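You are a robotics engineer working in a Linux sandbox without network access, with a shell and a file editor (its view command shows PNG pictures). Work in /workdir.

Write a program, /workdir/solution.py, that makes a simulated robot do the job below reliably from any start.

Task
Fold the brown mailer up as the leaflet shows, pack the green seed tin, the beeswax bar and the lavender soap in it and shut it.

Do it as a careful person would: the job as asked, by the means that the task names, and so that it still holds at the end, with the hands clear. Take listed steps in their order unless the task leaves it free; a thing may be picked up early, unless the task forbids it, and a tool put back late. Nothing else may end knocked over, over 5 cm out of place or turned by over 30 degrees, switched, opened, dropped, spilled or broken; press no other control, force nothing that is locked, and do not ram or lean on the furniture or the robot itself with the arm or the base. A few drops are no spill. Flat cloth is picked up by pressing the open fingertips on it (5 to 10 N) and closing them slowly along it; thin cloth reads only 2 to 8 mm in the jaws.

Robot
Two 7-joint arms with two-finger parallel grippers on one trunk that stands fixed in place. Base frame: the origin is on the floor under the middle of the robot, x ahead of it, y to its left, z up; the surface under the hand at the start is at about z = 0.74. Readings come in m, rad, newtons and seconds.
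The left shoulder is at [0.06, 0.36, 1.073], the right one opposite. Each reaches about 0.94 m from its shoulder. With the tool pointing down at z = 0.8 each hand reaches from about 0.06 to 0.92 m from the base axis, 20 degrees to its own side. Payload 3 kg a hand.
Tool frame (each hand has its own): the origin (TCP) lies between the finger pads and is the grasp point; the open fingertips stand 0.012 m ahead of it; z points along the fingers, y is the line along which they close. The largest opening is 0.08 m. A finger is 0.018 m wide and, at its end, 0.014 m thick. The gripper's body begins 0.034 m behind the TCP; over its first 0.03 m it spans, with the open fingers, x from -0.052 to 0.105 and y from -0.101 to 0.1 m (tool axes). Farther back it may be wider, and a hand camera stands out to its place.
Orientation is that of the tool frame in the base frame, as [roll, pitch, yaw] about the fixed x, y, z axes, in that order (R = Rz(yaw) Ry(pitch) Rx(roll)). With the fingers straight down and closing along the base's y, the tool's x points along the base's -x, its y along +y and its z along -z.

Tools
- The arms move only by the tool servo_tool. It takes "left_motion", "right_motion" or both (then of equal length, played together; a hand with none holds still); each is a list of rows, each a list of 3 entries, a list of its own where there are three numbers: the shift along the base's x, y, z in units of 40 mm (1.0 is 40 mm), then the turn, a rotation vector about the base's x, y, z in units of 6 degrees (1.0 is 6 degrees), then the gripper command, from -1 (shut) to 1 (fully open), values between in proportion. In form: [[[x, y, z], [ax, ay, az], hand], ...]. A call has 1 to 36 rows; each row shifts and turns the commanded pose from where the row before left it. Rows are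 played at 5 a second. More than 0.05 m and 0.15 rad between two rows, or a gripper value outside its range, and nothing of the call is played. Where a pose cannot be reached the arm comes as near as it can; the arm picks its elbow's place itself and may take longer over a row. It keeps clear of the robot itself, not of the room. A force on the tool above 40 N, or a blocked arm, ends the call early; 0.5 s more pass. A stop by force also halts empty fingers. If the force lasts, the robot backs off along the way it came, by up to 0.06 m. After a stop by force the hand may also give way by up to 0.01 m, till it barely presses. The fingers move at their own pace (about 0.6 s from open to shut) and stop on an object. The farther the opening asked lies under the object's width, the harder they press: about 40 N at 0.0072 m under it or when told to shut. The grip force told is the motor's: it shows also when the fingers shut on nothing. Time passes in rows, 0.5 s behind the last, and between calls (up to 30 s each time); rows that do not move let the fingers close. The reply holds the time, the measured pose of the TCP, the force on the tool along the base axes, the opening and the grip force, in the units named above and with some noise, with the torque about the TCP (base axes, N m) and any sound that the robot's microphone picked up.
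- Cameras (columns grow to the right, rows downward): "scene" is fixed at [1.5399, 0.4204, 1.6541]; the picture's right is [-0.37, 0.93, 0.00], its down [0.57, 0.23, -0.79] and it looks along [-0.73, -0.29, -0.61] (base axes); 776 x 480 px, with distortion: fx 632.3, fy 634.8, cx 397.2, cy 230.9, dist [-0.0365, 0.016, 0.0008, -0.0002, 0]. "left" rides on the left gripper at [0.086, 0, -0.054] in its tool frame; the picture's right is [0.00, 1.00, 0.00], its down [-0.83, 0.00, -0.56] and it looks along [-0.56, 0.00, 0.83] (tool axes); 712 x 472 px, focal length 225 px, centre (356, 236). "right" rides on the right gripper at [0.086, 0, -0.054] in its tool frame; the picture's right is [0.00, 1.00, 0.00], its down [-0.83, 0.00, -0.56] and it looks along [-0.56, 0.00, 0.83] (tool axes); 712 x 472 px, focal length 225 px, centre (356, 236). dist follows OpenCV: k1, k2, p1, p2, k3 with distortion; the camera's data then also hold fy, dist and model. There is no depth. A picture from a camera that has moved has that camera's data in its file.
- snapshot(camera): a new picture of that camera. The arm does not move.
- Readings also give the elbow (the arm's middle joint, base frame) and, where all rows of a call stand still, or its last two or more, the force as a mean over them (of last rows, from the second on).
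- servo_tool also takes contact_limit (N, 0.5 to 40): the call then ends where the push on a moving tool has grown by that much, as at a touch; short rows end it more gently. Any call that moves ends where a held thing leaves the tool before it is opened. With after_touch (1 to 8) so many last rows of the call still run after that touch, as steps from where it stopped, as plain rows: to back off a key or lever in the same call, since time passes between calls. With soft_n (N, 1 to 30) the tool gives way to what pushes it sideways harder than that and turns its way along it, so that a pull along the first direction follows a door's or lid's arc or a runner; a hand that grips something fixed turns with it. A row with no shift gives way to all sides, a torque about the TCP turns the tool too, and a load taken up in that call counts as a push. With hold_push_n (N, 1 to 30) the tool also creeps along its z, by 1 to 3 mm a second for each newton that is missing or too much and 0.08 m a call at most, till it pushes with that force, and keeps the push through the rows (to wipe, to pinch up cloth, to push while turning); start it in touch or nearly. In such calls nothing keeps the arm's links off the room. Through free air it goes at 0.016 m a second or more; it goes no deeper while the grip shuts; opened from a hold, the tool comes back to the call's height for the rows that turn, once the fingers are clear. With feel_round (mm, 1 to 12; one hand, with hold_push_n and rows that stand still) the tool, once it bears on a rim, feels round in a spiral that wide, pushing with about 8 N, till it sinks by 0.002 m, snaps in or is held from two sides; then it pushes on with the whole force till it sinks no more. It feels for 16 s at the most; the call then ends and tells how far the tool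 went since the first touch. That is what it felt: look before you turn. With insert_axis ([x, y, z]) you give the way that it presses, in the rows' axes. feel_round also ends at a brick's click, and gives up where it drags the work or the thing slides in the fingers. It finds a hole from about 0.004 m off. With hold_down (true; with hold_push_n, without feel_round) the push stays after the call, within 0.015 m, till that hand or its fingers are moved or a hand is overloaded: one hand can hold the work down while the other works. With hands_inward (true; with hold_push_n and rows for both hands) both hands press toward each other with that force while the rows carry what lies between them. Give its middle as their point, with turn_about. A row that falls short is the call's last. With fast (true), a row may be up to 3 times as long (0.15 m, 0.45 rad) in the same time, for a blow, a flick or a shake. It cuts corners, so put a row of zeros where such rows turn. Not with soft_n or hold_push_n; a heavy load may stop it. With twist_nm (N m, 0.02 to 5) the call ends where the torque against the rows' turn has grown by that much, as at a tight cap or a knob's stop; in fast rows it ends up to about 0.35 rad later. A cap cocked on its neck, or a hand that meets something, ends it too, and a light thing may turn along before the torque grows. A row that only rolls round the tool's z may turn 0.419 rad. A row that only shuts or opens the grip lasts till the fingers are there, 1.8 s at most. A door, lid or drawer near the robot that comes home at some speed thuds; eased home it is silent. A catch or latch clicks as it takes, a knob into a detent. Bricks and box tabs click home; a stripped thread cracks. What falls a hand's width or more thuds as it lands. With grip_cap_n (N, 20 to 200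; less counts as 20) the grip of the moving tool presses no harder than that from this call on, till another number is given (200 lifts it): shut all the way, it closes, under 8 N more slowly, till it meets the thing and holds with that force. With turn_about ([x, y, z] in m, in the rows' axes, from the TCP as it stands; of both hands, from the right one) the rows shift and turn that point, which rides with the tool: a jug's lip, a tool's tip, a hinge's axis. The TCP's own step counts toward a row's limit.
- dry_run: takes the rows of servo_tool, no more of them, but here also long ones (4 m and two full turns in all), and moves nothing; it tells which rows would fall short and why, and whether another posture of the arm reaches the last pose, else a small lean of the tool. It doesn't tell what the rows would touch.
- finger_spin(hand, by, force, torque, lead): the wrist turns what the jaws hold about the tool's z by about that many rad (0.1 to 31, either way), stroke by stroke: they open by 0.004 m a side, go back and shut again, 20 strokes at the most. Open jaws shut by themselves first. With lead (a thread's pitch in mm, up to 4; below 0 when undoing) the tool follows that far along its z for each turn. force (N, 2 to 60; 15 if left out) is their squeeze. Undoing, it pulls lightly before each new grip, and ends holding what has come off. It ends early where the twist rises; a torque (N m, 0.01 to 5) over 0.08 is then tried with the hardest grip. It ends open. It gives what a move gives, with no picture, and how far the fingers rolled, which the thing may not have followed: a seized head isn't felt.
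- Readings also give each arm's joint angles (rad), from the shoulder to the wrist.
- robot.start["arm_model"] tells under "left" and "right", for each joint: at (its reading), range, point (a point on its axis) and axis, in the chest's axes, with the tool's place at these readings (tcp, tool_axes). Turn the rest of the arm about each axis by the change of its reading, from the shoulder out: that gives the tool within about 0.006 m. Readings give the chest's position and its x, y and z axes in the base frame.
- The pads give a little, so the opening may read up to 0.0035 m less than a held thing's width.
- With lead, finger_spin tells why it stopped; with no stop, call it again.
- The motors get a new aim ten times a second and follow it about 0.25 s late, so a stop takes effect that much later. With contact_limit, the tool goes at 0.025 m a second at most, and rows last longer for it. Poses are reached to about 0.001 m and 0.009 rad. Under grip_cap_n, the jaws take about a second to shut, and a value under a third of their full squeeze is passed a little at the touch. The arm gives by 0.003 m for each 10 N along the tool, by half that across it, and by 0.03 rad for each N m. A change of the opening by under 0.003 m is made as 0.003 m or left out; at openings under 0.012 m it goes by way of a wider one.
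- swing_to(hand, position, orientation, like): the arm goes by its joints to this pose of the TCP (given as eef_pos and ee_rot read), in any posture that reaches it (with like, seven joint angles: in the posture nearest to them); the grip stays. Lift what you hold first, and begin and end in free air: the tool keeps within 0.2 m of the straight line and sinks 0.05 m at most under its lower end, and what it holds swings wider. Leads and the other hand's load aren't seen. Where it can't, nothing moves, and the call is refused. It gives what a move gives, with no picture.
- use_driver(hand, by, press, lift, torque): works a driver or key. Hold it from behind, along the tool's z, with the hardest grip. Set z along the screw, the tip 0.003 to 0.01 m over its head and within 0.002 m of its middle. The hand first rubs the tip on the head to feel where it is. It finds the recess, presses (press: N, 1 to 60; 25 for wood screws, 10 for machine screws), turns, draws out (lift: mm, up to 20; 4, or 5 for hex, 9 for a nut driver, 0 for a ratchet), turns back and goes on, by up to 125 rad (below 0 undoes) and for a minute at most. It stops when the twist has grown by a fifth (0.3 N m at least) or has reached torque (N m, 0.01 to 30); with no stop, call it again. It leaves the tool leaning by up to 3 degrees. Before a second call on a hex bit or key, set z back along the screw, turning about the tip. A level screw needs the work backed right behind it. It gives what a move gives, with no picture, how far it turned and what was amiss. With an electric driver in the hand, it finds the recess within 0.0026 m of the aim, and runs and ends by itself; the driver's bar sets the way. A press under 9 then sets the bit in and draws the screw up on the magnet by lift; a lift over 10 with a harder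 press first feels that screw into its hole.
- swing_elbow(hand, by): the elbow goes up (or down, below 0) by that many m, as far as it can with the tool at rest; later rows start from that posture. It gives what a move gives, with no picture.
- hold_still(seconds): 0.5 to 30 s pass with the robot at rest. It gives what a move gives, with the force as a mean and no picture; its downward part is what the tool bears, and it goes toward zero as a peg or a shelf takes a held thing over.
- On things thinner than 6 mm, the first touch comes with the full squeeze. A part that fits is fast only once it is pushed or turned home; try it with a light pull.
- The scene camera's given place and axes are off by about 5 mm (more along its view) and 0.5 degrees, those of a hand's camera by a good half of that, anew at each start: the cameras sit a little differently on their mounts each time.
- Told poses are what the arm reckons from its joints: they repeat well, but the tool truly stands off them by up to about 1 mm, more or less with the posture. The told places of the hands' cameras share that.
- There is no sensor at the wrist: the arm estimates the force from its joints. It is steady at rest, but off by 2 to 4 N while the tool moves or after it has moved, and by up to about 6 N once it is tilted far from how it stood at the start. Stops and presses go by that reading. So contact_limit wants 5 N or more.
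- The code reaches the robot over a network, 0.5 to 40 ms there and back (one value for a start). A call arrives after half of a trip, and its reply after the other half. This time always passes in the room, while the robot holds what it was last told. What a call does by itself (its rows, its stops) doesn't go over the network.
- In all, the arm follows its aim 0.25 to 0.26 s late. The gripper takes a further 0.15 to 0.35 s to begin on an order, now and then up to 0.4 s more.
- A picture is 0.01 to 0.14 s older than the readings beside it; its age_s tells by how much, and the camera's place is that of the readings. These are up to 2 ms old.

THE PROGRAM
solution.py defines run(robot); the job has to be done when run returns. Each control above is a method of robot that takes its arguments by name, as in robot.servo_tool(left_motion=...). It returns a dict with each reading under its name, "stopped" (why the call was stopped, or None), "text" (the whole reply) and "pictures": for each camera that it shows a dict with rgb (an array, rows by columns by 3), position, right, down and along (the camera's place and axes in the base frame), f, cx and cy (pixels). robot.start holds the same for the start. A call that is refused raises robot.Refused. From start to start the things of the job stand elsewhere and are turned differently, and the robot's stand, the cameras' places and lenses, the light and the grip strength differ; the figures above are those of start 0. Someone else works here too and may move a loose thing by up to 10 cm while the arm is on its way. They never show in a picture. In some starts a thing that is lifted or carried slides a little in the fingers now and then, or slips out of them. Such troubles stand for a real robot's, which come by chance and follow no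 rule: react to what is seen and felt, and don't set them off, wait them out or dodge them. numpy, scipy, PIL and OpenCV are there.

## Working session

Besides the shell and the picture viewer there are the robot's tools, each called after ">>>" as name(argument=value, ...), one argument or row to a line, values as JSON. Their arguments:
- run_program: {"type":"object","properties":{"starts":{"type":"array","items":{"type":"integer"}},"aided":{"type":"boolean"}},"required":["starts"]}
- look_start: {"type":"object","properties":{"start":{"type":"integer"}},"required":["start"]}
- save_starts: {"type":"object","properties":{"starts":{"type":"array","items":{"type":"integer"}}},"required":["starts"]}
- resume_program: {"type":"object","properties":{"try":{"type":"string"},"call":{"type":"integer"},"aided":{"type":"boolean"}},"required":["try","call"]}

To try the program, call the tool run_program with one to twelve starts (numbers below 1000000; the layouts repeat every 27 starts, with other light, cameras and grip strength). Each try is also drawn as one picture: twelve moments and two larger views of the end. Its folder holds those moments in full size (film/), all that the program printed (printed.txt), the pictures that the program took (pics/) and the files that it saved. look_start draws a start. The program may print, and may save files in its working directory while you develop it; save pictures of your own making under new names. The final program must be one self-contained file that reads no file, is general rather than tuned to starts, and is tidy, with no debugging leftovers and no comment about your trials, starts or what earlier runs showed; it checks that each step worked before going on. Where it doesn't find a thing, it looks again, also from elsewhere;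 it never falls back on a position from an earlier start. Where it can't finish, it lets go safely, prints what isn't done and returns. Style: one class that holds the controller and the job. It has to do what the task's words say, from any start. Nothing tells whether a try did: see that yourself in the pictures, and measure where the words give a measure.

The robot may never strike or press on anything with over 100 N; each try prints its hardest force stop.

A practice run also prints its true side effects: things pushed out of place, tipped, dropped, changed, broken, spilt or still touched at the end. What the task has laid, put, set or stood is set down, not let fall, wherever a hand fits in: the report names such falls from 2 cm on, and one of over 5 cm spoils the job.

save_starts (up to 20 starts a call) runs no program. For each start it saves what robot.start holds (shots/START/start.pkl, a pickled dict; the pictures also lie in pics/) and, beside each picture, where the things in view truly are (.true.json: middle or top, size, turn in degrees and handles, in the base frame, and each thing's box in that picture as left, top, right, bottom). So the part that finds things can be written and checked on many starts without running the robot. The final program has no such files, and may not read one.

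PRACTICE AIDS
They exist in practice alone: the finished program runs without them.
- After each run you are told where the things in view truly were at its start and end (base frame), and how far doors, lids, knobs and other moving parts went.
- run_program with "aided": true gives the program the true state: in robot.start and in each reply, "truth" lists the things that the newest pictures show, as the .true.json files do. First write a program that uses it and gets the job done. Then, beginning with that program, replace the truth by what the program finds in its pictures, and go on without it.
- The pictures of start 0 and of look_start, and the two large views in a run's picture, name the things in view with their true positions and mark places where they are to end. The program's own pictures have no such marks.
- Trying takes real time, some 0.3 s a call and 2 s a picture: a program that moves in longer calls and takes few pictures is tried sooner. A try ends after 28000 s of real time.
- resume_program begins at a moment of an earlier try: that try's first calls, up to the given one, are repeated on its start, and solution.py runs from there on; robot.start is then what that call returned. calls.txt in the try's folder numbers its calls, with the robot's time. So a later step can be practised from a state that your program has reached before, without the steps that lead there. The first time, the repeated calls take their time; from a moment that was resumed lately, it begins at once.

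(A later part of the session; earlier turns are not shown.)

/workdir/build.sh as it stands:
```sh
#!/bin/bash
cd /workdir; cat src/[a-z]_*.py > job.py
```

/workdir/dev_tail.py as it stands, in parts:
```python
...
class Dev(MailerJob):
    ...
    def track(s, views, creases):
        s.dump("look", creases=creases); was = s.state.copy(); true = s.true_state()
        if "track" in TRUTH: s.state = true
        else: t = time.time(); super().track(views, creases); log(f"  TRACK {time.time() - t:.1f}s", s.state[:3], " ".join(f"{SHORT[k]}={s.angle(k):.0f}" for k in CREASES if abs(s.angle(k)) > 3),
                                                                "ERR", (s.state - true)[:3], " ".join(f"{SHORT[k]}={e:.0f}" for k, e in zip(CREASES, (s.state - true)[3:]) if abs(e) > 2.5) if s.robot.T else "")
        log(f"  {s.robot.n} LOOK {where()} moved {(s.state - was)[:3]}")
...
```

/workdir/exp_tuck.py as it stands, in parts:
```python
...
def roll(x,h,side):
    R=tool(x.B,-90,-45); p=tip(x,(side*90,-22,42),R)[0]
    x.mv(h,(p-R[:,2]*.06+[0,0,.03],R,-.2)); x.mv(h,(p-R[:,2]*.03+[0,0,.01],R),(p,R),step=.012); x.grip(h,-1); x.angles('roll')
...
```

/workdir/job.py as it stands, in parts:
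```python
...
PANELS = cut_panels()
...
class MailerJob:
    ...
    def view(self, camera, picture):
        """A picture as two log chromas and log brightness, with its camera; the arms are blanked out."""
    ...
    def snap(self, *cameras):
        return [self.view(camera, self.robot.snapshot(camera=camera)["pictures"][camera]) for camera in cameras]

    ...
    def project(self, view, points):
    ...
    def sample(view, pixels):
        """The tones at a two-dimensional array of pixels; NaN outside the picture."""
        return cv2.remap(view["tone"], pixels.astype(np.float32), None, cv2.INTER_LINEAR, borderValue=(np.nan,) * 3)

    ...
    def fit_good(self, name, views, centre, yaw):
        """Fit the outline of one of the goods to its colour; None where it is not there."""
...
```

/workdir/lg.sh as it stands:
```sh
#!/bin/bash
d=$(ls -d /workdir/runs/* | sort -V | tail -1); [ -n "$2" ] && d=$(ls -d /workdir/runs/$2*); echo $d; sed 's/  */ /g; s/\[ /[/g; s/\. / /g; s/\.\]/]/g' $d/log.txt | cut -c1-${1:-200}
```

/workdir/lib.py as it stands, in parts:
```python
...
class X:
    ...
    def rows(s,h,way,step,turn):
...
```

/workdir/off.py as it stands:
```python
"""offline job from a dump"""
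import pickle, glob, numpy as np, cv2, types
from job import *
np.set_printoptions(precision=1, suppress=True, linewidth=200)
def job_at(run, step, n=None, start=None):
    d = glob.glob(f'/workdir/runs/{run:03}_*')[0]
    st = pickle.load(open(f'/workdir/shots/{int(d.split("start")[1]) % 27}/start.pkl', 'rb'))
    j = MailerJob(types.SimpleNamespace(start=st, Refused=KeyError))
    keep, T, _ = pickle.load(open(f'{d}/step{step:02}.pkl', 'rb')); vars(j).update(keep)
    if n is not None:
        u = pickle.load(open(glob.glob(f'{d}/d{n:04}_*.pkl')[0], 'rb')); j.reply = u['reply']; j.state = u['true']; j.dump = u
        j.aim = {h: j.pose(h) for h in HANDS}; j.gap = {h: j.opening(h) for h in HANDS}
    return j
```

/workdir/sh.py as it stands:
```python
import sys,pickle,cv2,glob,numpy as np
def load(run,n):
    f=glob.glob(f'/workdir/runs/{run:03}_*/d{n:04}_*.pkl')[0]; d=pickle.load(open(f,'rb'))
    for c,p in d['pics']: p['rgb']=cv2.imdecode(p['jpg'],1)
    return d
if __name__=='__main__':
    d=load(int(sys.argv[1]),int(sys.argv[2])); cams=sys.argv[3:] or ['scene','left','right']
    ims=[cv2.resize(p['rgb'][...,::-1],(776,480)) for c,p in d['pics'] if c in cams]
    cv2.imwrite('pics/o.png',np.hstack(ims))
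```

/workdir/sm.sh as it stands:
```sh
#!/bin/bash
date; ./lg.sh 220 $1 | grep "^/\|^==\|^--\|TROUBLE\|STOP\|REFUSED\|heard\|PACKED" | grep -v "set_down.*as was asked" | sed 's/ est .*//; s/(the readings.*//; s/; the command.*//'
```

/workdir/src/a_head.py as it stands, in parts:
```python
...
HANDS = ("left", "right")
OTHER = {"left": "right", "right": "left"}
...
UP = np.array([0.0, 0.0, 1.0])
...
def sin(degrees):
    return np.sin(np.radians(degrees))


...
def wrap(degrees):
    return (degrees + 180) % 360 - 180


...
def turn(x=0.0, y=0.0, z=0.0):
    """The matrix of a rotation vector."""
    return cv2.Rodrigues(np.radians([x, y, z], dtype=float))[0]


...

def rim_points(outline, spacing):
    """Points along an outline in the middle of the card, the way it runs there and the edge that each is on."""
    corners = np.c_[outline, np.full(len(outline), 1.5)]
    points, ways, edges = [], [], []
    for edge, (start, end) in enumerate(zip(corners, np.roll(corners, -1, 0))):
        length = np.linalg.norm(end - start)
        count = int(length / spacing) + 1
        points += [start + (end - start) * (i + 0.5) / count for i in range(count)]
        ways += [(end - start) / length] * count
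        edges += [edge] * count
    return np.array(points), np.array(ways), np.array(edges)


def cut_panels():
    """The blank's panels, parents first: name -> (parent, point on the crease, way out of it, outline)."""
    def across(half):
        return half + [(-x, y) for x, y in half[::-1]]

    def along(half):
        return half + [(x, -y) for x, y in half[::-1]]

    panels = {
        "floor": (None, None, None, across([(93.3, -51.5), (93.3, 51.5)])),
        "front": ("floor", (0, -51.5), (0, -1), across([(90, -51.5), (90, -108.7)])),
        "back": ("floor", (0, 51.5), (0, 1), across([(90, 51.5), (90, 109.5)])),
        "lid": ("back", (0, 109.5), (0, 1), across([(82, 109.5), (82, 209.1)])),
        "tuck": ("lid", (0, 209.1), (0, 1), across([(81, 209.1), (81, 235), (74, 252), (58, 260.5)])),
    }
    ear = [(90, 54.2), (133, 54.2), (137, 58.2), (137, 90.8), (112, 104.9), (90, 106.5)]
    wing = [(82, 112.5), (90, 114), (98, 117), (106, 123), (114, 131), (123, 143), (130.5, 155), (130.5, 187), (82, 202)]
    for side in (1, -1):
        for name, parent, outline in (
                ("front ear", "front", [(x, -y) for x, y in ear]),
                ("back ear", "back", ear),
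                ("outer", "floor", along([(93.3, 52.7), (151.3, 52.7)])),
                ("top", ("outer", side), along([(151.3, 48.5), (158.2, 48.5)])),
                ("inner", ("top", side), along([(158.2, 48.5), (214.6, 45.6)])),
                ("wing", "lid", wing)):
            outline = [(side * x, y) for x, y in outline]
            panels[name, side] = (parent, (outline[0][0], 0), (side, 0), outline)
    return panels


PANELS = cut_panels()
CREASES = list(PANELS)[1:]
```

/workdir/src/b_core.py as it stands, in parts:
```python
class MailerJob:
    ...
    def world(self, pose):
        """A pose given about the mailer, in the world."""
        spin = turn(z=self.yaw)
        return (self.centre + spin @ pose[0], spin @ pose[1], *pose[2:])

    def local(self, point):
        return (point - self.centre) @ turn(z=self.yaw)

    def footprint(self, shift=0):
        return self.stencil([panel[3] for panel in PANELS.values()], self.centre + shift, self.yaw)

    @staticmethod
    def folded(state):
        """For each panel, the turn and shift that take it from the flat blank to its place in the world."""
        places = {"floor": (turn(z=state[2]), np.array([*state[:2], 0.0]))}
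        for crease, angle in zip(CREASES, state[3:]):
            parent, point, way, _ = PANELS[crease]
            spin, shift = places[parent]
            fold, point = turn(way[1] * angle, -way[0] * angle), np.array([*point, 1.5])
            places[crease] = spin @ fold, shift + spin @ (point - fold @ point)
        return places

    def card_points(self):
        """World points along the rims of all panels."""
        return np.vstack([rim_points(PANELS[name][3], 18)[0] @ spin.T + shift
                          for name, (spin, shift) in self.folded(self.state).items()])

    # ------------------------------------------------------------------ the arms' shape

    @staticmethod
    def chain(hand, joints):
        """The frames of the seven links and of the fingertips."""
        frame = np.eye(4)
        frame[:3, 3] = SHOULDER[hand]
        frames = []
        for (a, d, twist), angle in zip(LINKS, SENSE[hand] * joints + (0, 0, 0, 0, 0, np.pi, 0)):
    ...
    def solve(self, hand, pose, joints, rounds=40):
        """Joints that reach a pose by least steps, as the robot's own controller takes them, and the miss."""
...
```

View /workdir/runs/069_start14/film.png

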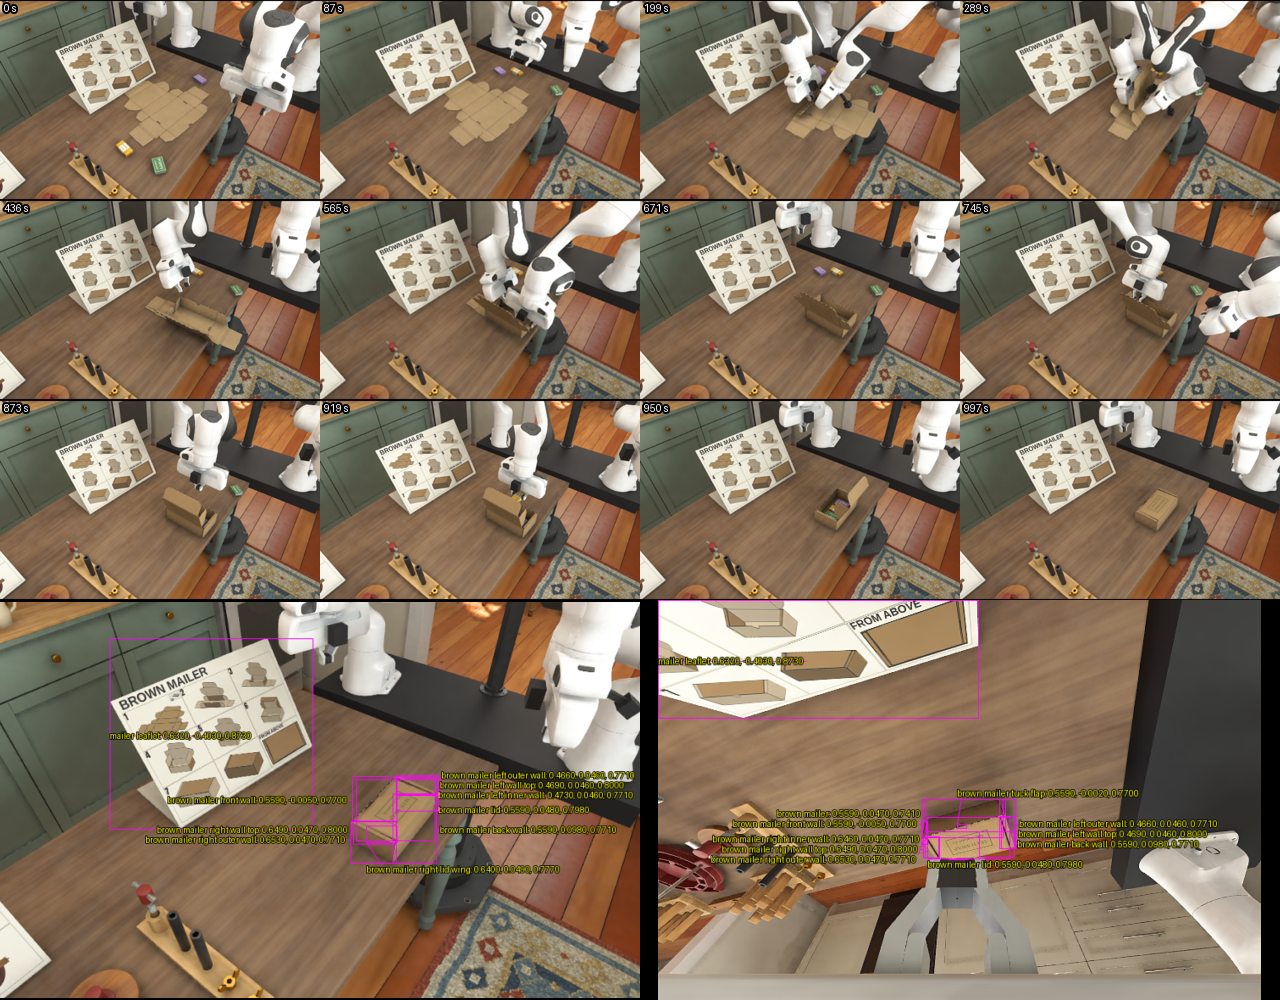

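```bash
cd /workdir
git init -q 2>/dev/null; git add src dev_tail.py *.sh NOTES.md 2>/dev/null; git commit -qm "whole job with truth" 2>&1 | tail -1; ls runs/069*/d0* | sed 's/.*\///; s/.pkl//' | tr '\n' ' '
```

```text
bash: line 524: git: command not found
d0175_look d0179_look d0202_look d0208_look d0220_look d0225_look d0232_look d0249_look d0254_look d0263_look d0279_look d0284_look d0300_look d0336_look d0341_look d0348_look d0384_look d0390_look d0397_look d0412_look d0418_look d0427_look d0442_look d0447_look d0455_look d0472_look d0477_good d0479_good d0481_good d0490_look d0500_packed d0503_good d0505_good d0507_good d0514_look d0524_packed d0527_good d0529_good d0531_good d0538_look d0545_packed d0550_look d0562_look d0569_look d0594_look 
```

```bash
cd /workdir && mkdir -p bak && cp -r src bak/src_069 && cat > ov.py <<'E'
"""ov.py run n [n...] : crops of the three views with the true model"""
import sys
from off import *
from sh import load
def views_of(j, d):
    j.reply = d['reply']; return [j.view(c, p) for c, p in d['pics']]
def crop(j, view, rgb, states=(), size=420, pts=None):
    px = j.project(view, j.card_points()); lo, hi = px.min(0).clip(0), np.minimum(px.max(0), rgb.shape[1::-1])
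    c, r = (lo + hi) / 2, max((hi - lo).max() / 2 + 10, 30); k = size / (2 * r)
    im = cv2.warpAffine(np.ascontiguousarray(rgb[..., ::-1]), np.array([[k, 0, size / 2 - k * c[0]], [0, k, size / 2 - k * c[1]]]), (size, size), flags=cv2.INTER_CUBIC)
    for st, col in states:
        for name, (spin, shift) in j.folded(st).items():
            P = np.c_[PANELS[name][3], np.full(len(PANELS[name][3]), 1.5)] @ spin.T + shift
            cv2.polylines(im, [np.int32(((j.project(view, P) - c) * k + size / 2) * 16)], True, col, 1, cv2.LINE_AA, 4)
    if pts is not None:
        for p, col in zip(*pts): cv2.circle(im, np.int32(((p - c) * k + size / 2) * 16), 14, col, -1, cv2.LINE_AA, 4)
    return im
if __name__ == '__main__':
    run = int(sys.argv[1]); j = job_at(run, 5); rows = []
    for n in map(int, sys.argv[2:]):
        d = load(run, n); j.state = d['true']; vs = views_of(j, d)
        rows.append(np.hstack([crop(j, v, p['rgb']) for v, (c, p) in zip(vs, d['pics'])]))
    cv2.imwrite('pics/o.png', np.vstack(rows))
E
python3 ov.py 69 202 279 472
```

```text
(no output)
```

View /workdir/pics/o.png

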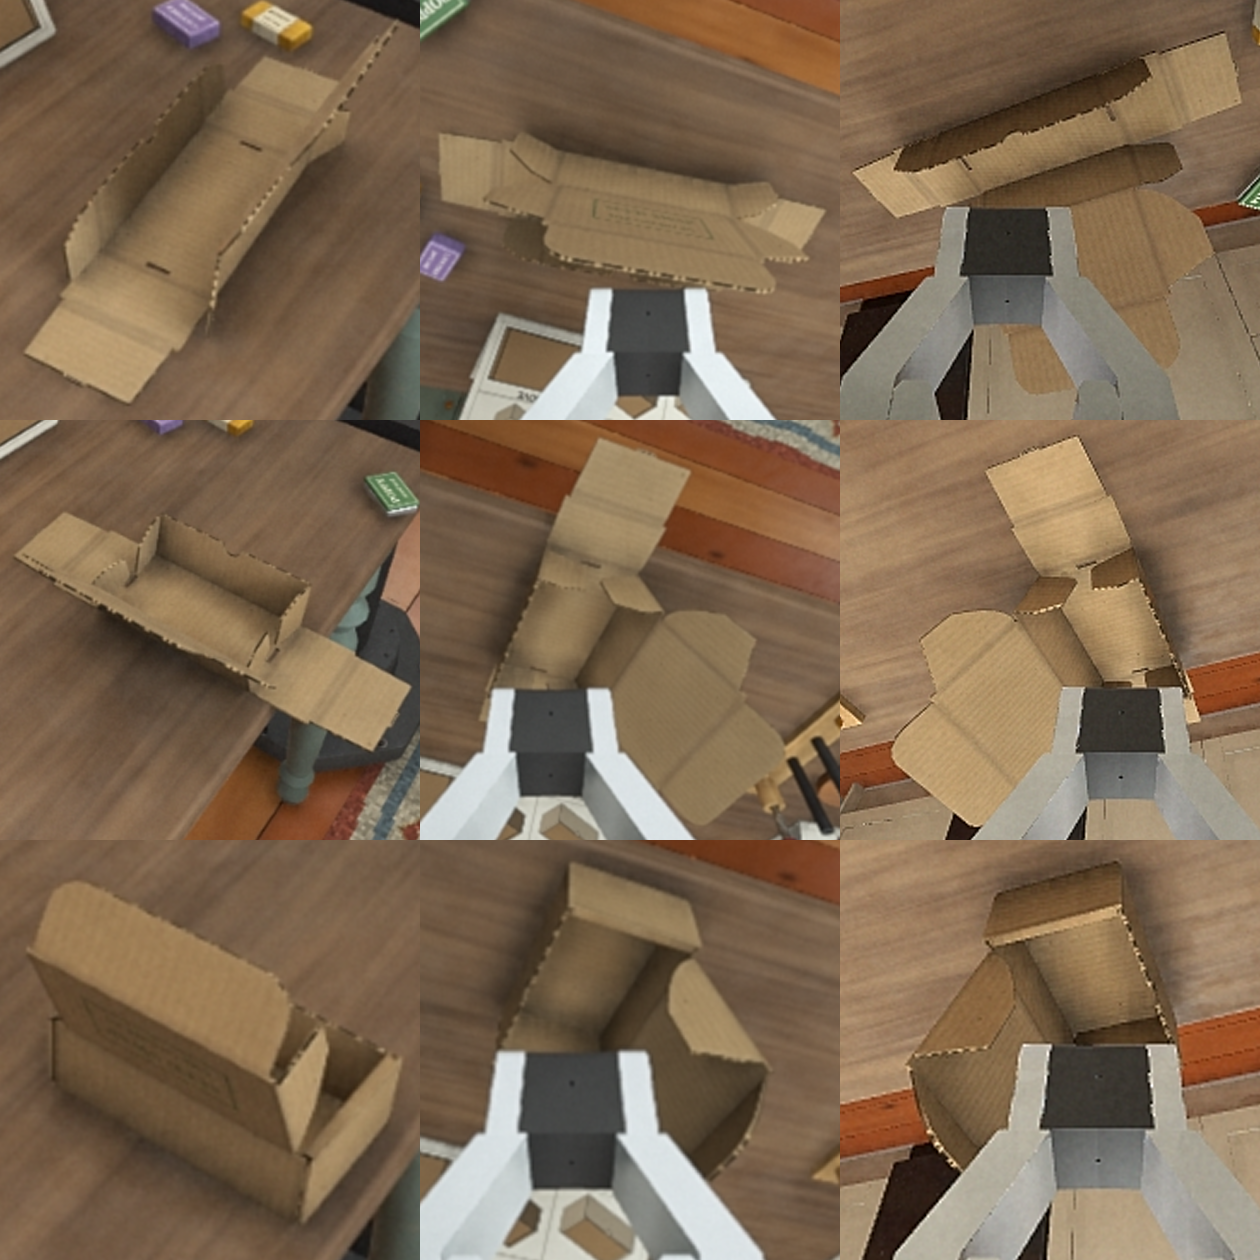

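```bash
cd /workdir && python3 - <<'E'
p='src/a_head.py'; s=open(p).read()
a=s.index('def rim_points('); b=s.index('def cut_panels(')
s=s[:a]+'''def sides_of(outline):
    """The sides of a convex outline: start, way along, way out and length."""
    corners = np.c_[outline, np.zeros(len(outline))]
    for start, end in zip(corners, np.roll(corners, -1, 0)):
        length = np.linalg.norm(end - start)
        out = np.cross(end - start, UP) / length
        yield start, (end - start) / length, out * np.sign(out @ (start - corners.mean(0))), length


def rim_of(outline):
    """Points along both faces of a panel's rim, points a millimetre farther along, and points just beside the rim."""
    rim = []
    for (start, along, out, length), face in itertools.product(sides_of(outline), (0, 3)):
        count = int(length / 18) + 1
        for point in start + np.outer(np.arange(count) + 0.5, along) * length / count:
            rim.append((point + face * UP, point + face * UP + along, point + np.clip(face, 0.1, 2.9) * UP + 0.8 * out))
    return np.swapaxes(rim, 0, 1)


'''+s[b:]
s=s.replace('''CREASES = list(PANELS)[1:]
''','''CREASES = list(PANELS)[1:]
RIMS = {name: rim_of(panel[3]) for name, panel in PANELS.items()}
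BOUNDS = {name: np.array([(*out[:2], out @ start) for start, _, out, _ in sides_of(panel[3])]) for name, panel in PANELS.items()}
''')
open(p,'w').write(s)
p='src/b_core.py'; s=open(p).read()
a=s.index('    @staticmethod\n    def folded('); b=s.index('    # ------------------------------------------------------------------ the arms\' shape')
s=s[:a]+'''    def folded(self):
        """For each panel, the turn and shift that take it from the flat blank to its place in the world."""
        places = {"floor": (turn(z=self.yaw), self.centre)}
        for crease, angle in zip(CREASES, self.state[3:]):
            parent, point, way, _ = PANELS[crease]
            spin, shift = places[parent]
            fold, point = turn(way[1] * angle, -way[0] * angle), np.array([*point, 1.5])
            places[crease] = spin @ fold, shift + spin @ (point - fold @ point)
        return places

    def rims(self):
        return np.hstack([RIMS[name] @ spin.T + shift for name, (spin, shift) in self.folded().items()])

    def card_points(self):
        """World points along the rims of all panels."""
        return np.vstack([RIMS[name][0, RIMS[name][0, :, 2] > 0] @ spin.T + shift for name, (spin, shift) in self.folded().items()])

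'''+s[b:]
open(p,'w').write(s)
s=open('ov.py').read().replace("for name, (spin, shift) in j.folded(st).items():","keep = j.state; j.state = st; places = j.folded(); j.state = keep\n        for name, (spin, shift) in places.items():")
open('ov.py','w').write(s)
E
cat > src/d_track.py <<'E'
    # ------------------------------------------------------------------ following the mailer

    def in_sight(self, view, points):
        """Which of these world points the card does not hide from a camera."""
        eye = self.eye(view)[0]
        clear = np.ones(len(points), bool)
        for name, (spin, shift) in self.folded().items():
            start, end = (points - shift) @ spin, (eye - shift) @ spin
            share = ((3 * (end[2] > 1.5) - start[:, 2]) / (end[2] - start[:, 2]))[:, None]
            hit = start[:, :2] + share * (end[:2] - start[:, :2])
            clear &= (np.abs(share[:, 0] - 0.5) > 0.5) | (hit @ BOUNDS[name][:, :2].T > BOUNDS[name][:, 2]).any(1)
        return clear

    def outline(self, view, points, ahead):
        """Where edges lie in a view: pixels, pixels per mm along them, their normals and pixels per mm across."""
        pixels = self.project(view, points)
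        along = self.project(view, ahead) - pixels
        normals = along[..., ::-1] * (1, -1) / (np.linalg.norm(along, axis=-1, keepdims=True) + 1e-9)
        place, axes = self.eye(view)
        return pixels, along, normals, view["focal"][0] / np.maximum((points - place) @ axes[2], 20)[..., None]

    def contrast(self, view, pixels, step):
        """How clearly, from 0 to 1, a view shows a change across these pixels; NaN where it shows nothing."""
        change = (self.sample(view, pixels + step) - self.sample(view, pixels - step)) ** 2 @ np.float32([CW, CW, 1])
        return change / (change + C0 ** 2)

    def fit(self, views, unknowns, scales):
        """Draw the model's edges onto those in the views. An unknown is an array, an index and how unsure it is."""
        stiffness = np.array([1 / unsure ** 2 for *_, unsure in unknowns])
        moved = np.zeros(len(unknowns))
        offsets, taps = np.linspace(-3, 3, 25), np.linspace(-6, 6, 5)
        for scale in scales:
            points, ahead, beside = self.rims()
            seen = [self.in_sight(view, beside) for view in views]
            lines = [self.outline(view, points[mask], ahead[mask]) for view, mask in zip(views, seen)]
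            profiles, widths, rates = [], [], []
            for view, (pixels, along, normals, size) in zip(views, lines):
                width = np.hypot(scale * size, W0)
                grid = pixels[:, None, None] + (normals * width)[:, None, None] * offsets[:, None, None] + along[:, None, None] * taps[:, None]
                step = (normals * np.maximum(ST, width / 3))[:, None]
                profiles.append(self.contrast(view, grid.reshape(len(grid), -1, 2), step).reshape(grid.shape[:3]).mean(2))
                widths.append(width[:, 0])
            for array, index, _ in unknowns:
                array[index] += 0.1
                nudged = self.rims()[0]
                rates.append(np.concatenate([((self.project(view, nudged[mask]) - line[0]) * line[2]).sum(1)
                                             for view, mask, line in zip(views, seen, lines)]) / 0.1)
                array[index] -= 0.1
            profiles, rates = np.vstack(profiles), np.array(rates).T / np.concatenate(widths)[:, None]
            shown = np.isfinite(profiles).all(1)
            profiles, rates, change = profiles[shown] ** PW, rates[shown], np.zeros(len(unknowns))
            for _ in range(12):
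                pull = profiles * np.exp(-(offsets - (rates @ change)[:, None]) ** 2 / 2)
                trust = DW / (pull.sum(1) + OUT)
                change = np.linalg.solve((rates.T * trust * pull.sum(1)) @ rates + np.diag(stiffness),
                                         rates.T @ (trust * (pull @ offsets)) - stiffness * moved)
            moved += change
            for (array, index, _), amount in zip(unknowns, change):
                array[index] += amount

    def calibrate(self, views):
        """Find how the cameras sit on their mounts, from their views of the flat blank."""
        unknowns = [(self.state, index, 20) for index in range(3)]
        for camera, mount in self.mounts.items():
            unknowns += [(mount, index, (5 if index < 3 else 0.5) / (1 if camera == "scene" else 1.7)) for index in range(6)]
        self.fit(views, unknowns, (8, 5, 3, 2, 1, 0.6, 0.6))

    def look(self, *creases):
        """Fit the mailer's place and creases to new pictures; the creases named may be far from what is expected."""
        self.track(self.snap("scene", *HANDS), creases)

    def look_at_good(self, name, hand):
        """Find one of the goods again, wherever it now is. Returns how far its ends have moved."""
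        was, were = self.goods[name]
        views = self.snap(hand)
        seen = self.fit_good(name, views, was, were)
        if not seen or np.linalg.norm(seen[0] - was) > 6:
            seen = self.seek_good(name, views + self.snap("scene", OTHER[hand]), hand)
        self.goods[name] = seen[0], were + wrap(2 * (seen[1] - were)) / 2
        return np.linalg.norm(seen[0] - was) + 30 * abs(sin(seen[1] - were))

    def seek_good(self, name, views, hand):
        raise NotImplementedError

    def check_packed(self, hand):
        raise NotImplementedError

E
cat >> src/a_head.py.tmp <<'E'
E
rm src/a_head.py.tmp; sed -i 's/^# The point about which the flat blank/CW, C0, W0, ST, PW, DW, OUT = 6, 0.12, 0.7, 0.8, 2, 0.3, 0.5\n\n&/' src/a_head.py; ./build.sh
cat > t1.py <<'E'
from ov import *
import time, job
def survey(j, run):
    S = pickle.load(open(glob.glob(f'runs/{run:03}_*/survey.pkl')[0], 'rb')); vs = []
    for c, p, r in S['views']: j.reply = r; vs.append(j.view(c, p))
    return S, vs
if __name__ == '__main__':
  for run in (62, 68):
    j = job_at(run, 2); S, vs = survey(j, run); j.state = S['state'].copy(); print('start err', (j.state - S['true'])[:3])
    t = time.time(); j.calibrate(vs); print(time.time() - t, (j.state - S['true'])[:3].round(2).tolist())
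    for c, m in j.mounts.items(): print(c, m.round(2).tolist())
  cv2.imwrite('pics/o.png', np.vstack([np.hstack([crop(j, v, S['views'][i + k][1]['rgb'], [(j.state, (255, 0, 0))]) for k, v in enumerate(vs[i:i + 3])]) for i in (3, 6)]))
E
python3 t1.py
```

```text
start err [ 2.6  0.8 -0.8]
0.2767362594604492 [0.82, -0.23, -0.05]
scene [-1.92, -0.77, 7.77, 0.06, 0.05, 0.1]
left [-0.31, 1.07, -0.48, -0.23, 0.07, -0.09]
right [1.1, 1.2, 3.28, -0.23, -0.04, 0.27]
start err [ 2.6  0.8 -0.8]
0.26644253730773926 [1.47, -0.58, -0.17]
scene [-3.1, -0.83, 7.54, 0.07, 0.01, 0.02]
left [-0.63, 0.03, 0.35, 0.02, 0.13, -0.01]
right [1.16, 1.25, 3.39, -0.2, 0.02, 0.2]
```

```bash
cd /workdir; ls; wc -l src/*.py; cat build.sh mkdev.sh; cat src/a_head.py
```

```text
__pycache__
arm.py
bak
build.sh
card.py
dbg.py
dbg2.py
dev_tail.py
exp_all.py
exp_close.py
exp_close2.py
exp_ears.py
exp_pack.py
exp_side2.py
exp_sides.py
exp_tuck.py
exp_walls.py
exp_wings.py
geo.py
job.py
last.sh
lg.sh
lib.py
mall.sh
mkdev.sh
mkexp.sh
mock.py
off.py
ov.py
pics
rect.py
runs
sh.py
shots
sm.sh
solution.py
src
start0
t.py
t0.py
t1.py
tab.py
tab2.py
x1.py
  151 src/a_head.py
  357 src/b_core.py
  217 src/c_see.py
   87 src/d_track.py
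  170 src/e_goods.py
  559 src/f_fold.py
   66 src/g_main.py
 1607 total
#!/bin/bash
cd /workdir; cat src/[a-z]_*.py > job.py
#!/bin/bash
# usage: mkdev.sh "truth parts" resume last tries
cd /workdir; ./build.sh; cat job.py dev_tail.py > solution.py
echo "TRUTH='${1}'.split(); RESUME=${2:-None}; LAST=${3:-99}; TRIES=${4:-4}" >> solution.py; python3 -c "import solution"
"""Fold a roll-end mailer from its flat blank, pack three goods in it and shut it.

Lengths are in mm and angles in degrees. World points use the base's x and y, with z counted from the
table. Mailer points lie about the middle of its floor: x along the creases of the front and back
walls, y toward the lid. A pose is the place of the fingertips, the tool's axes and, if given, the
opening of the jaws.
"""
import itertools
import re
from functools import partial

import cv2
import numpy as np
from scipy.optimize import least_squares
from scipy.spatial.transform import Rotation

HANDS = ("left", "right")
OTHER = {"left": "right", "right": "left"}
SIDE = {"left": 1, "right": -1}
TABLE = 740.0
TIP = 12.6
UP = np.array([0.0, 0.0, 1.0])

# The arms: modified Denavit-Hartenberg rows, the sense of each reading, and where they stand.
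LINKS = ((0, 0, 0), (0, 0, -90), (0, 316, 90), (82.5, 0, 90), (-82.5, 384, -90), (0, 0, 90), (88, 0, 90))
SENSE = {"left": np.array([-1, 1, -1, -1, -1, -1, -1]), "right": np.array([1, 1, 1, -1, 1, -1, 1])}
SHOULDER = {"left": np.array([60, 360, 1073 - TABLE]), "right": np.array([60, -360, 1073 - TABLE])}
WRIST = 207 + TIP
STIFFNESS = 2.6  # newtons for each mm by which a hand is held off its aim
ARM = 17  # of an arm's spheres, so many cover its links and the rest its hand

# The leaflet's width, depth and height, and the height reckoned for anything else in the way.
LEAFLET = (420, 153, 265)
CLUTTER = 130

# Length, width and height of the goods, and which chroma differs from the table's, by how much.
GOODS = {
    "green seed tin": ((61, 43, 17), 0, -0.24),
    "lavender soap": ((62, 40, 18), 1, -0.27),
    "beeswax bar": ((66, 34, 17), 1, 0.27),
}

# In the order of packing: the side of the mailer, and the x at which each is let go and comes to rest.
PLACES = {"lavender soap": (-1, -30, -47.5), "green seed tin": (1, 30, 46), "beeswax bar": (0, -1.5, -1.5)}

CW, C0, W0, ST, PW, DW, OUT = 6, 0.12, 0.7, 0.8, 2, 0.3, 0.5

# The point about which the flat blank needs least room to turn.
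PIVOT = np.array([0.0, 37.0, 3.0])

# Outlines that have to stay clear: with all flaps out, with the side flaps out, and of the finished box.
BOX = [(x, y, z) for x in (-96, 0, 96) for y, z in ((-55, 0), (55, 0), (125, 200))]
FLAPS = BOX + [(x, y, 0) for x in (-217, -150, 150, 217) for y in (-50, 0, 50)]
BLANK = FLAPS + [(x, y, 0) for x in (-135, -70, 0, 70, 135) for y in (-109, 120, 190, 260)]

# The orthophoto of the table: its cell size and the world place of every cell.
CELL = 4.0
GRID = np.stack(np.meshgrid(np.arange(100, 1150, CELL), np.arange(-650, 850, CELL), indexing="ij"), -1)
PLANE = np.dstack([GRID, np.zeros(GRID.shape[:2])])


def sin(degrees):
    return np.sin(np.radians(degrees))


def cos(degrees):
    return np.cos(np.radians(degrees))


def wrap(degrees):
    return (degrees + 180) % 360 - 180


def bearing(vector):
    return np.degrees(np.arctan2(vector[1], vector[0]))


def turn(x=0.0, y=0.0, z=0.0):
    """The matrix of a rotation vector."""
    return cv2.Rodrigues(np.radians([x, y, z], dtype=float))[0]


def turn_between(start, end):
    """The rotation vector that takes one set of axes to another."""
    return Rotation.from_matrix(end @ start.T).as_rotvec(degrees=True)


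def down(camera, lean_y=0.0, lean_x=0.0):
    """Tool axes with the fingers down, the camera toward a bearing and the wrist leaning to +y and +x."""
    c, s = cos(camera), sin(camera)
    return turn(y=lean_x) @ turn(x=-lean_y) @ np.array([[c, s, 0], [s, -c, 0], [0, 0, -1.0]])


def raised(pose, height):
    return (pose[0] + height * UP, *pose[1:])


def sides_of(outline):
    """The sides of a convex outline: start, way along, way out and length."""
    corners = np.c_[outline, np.zeros(len(outline))]
    for start, end in zip(corners, np.roll(corners, -1, 0)):
        length = np.linalg.norm(end - start)
        out = np.cross(end - start, UP) / length
        yield start, (end - start) / length, out * np.sign(out @ (start - corners.mean(0))), length


def rim_of(outline):
    """Points along both faces of a panel's rim, points a millimetre farther along, and points just beside the rim."""
    rim = []
    for (start, along, out, length), face in itertools.product(sides_of(outline), (0, 3)):
        count = int(length / 18) + 1
        for point in start + np.outer(np.arange(count) + 0.5, along) * length / count:
            rim.append((point + face * UP, point + face * UP + along, point + np.clip(face, 0.1, 2.9) * UP + 0.8 * out))
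    return np.swapaxes(rim, 0, 1)


def cut_panels():
    """The blank's panels, parents first: name -> (parent, point on the crease, way out of it, outline)."""
    def across(half):
        return half + [(-x, y) for x, y in half[::-1]]

    def along(half):
        return half + [(x, -y) for x, y in half[::-1]]

    panels = {
        "floor": (None, None, None, across([(93.3, -51.5), (93.3, 51.5)])),
        "front": ("floor", (0, -51.5), (0, -1), across([(90, -51.5), (90, -108.7)])),
        "back": ("floor", (0, 51.5), (0, 1), across([(90, 51.5), (90, 109.5)])),
        "lid": ("back", (0, 109.5), (0, 1), across([(82, 109.5), (82, 209.1)])),
        "tuck": ("lid", (0, 209.1), (0, 1), across([(81, 209.1), (81, 235), (74, 252), (58, 260.5)])),
    }
    ear = [(90, 54.2), (133, 54.2), (137, 58.2), (137, 90.8), (112, 104.9), (90, 106.5)]
    wing = [(82, 112.5), (90, 114), (98, 117), (106, 123), (114, 131), (123, 143), (130.5, 155), (130.5, 187), (82, 202)]
    for side in (1, -1):
        for name, parent, outline in (
                ("front ear", "front", [(x, -y) for x, y in ear]),
                ("back ear", "back", ear),
                ("outer", "floor", along([(93.3, 52.7), (151.3, 52.7)])),
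                ("top", ("outer", side), along([(151.3, 48.5), (158.2, 48.5)])),
                ("inner", ("top", side), along([(158.2, 48.5), (214.6, 45.6)])),
                ("wing", "lid", wing)):
            outline = [(side * x, y) for x, y in outline]
            panels[name, side] = (parent, (outline[0][0], 0), (side, 0), outline)
    return panels


PANELS = cut_panels()
CREASES = list(PANELS)[1:]
RIMS = {name: rim_of(panel[3]) for name, panel in PANELS.items()}
BOUNDS = {name: np.array([(*out[:2], out @ start) for start, _, out, _ in sides_of(panel[3])]) for name, panel in PANELS.items()}
```

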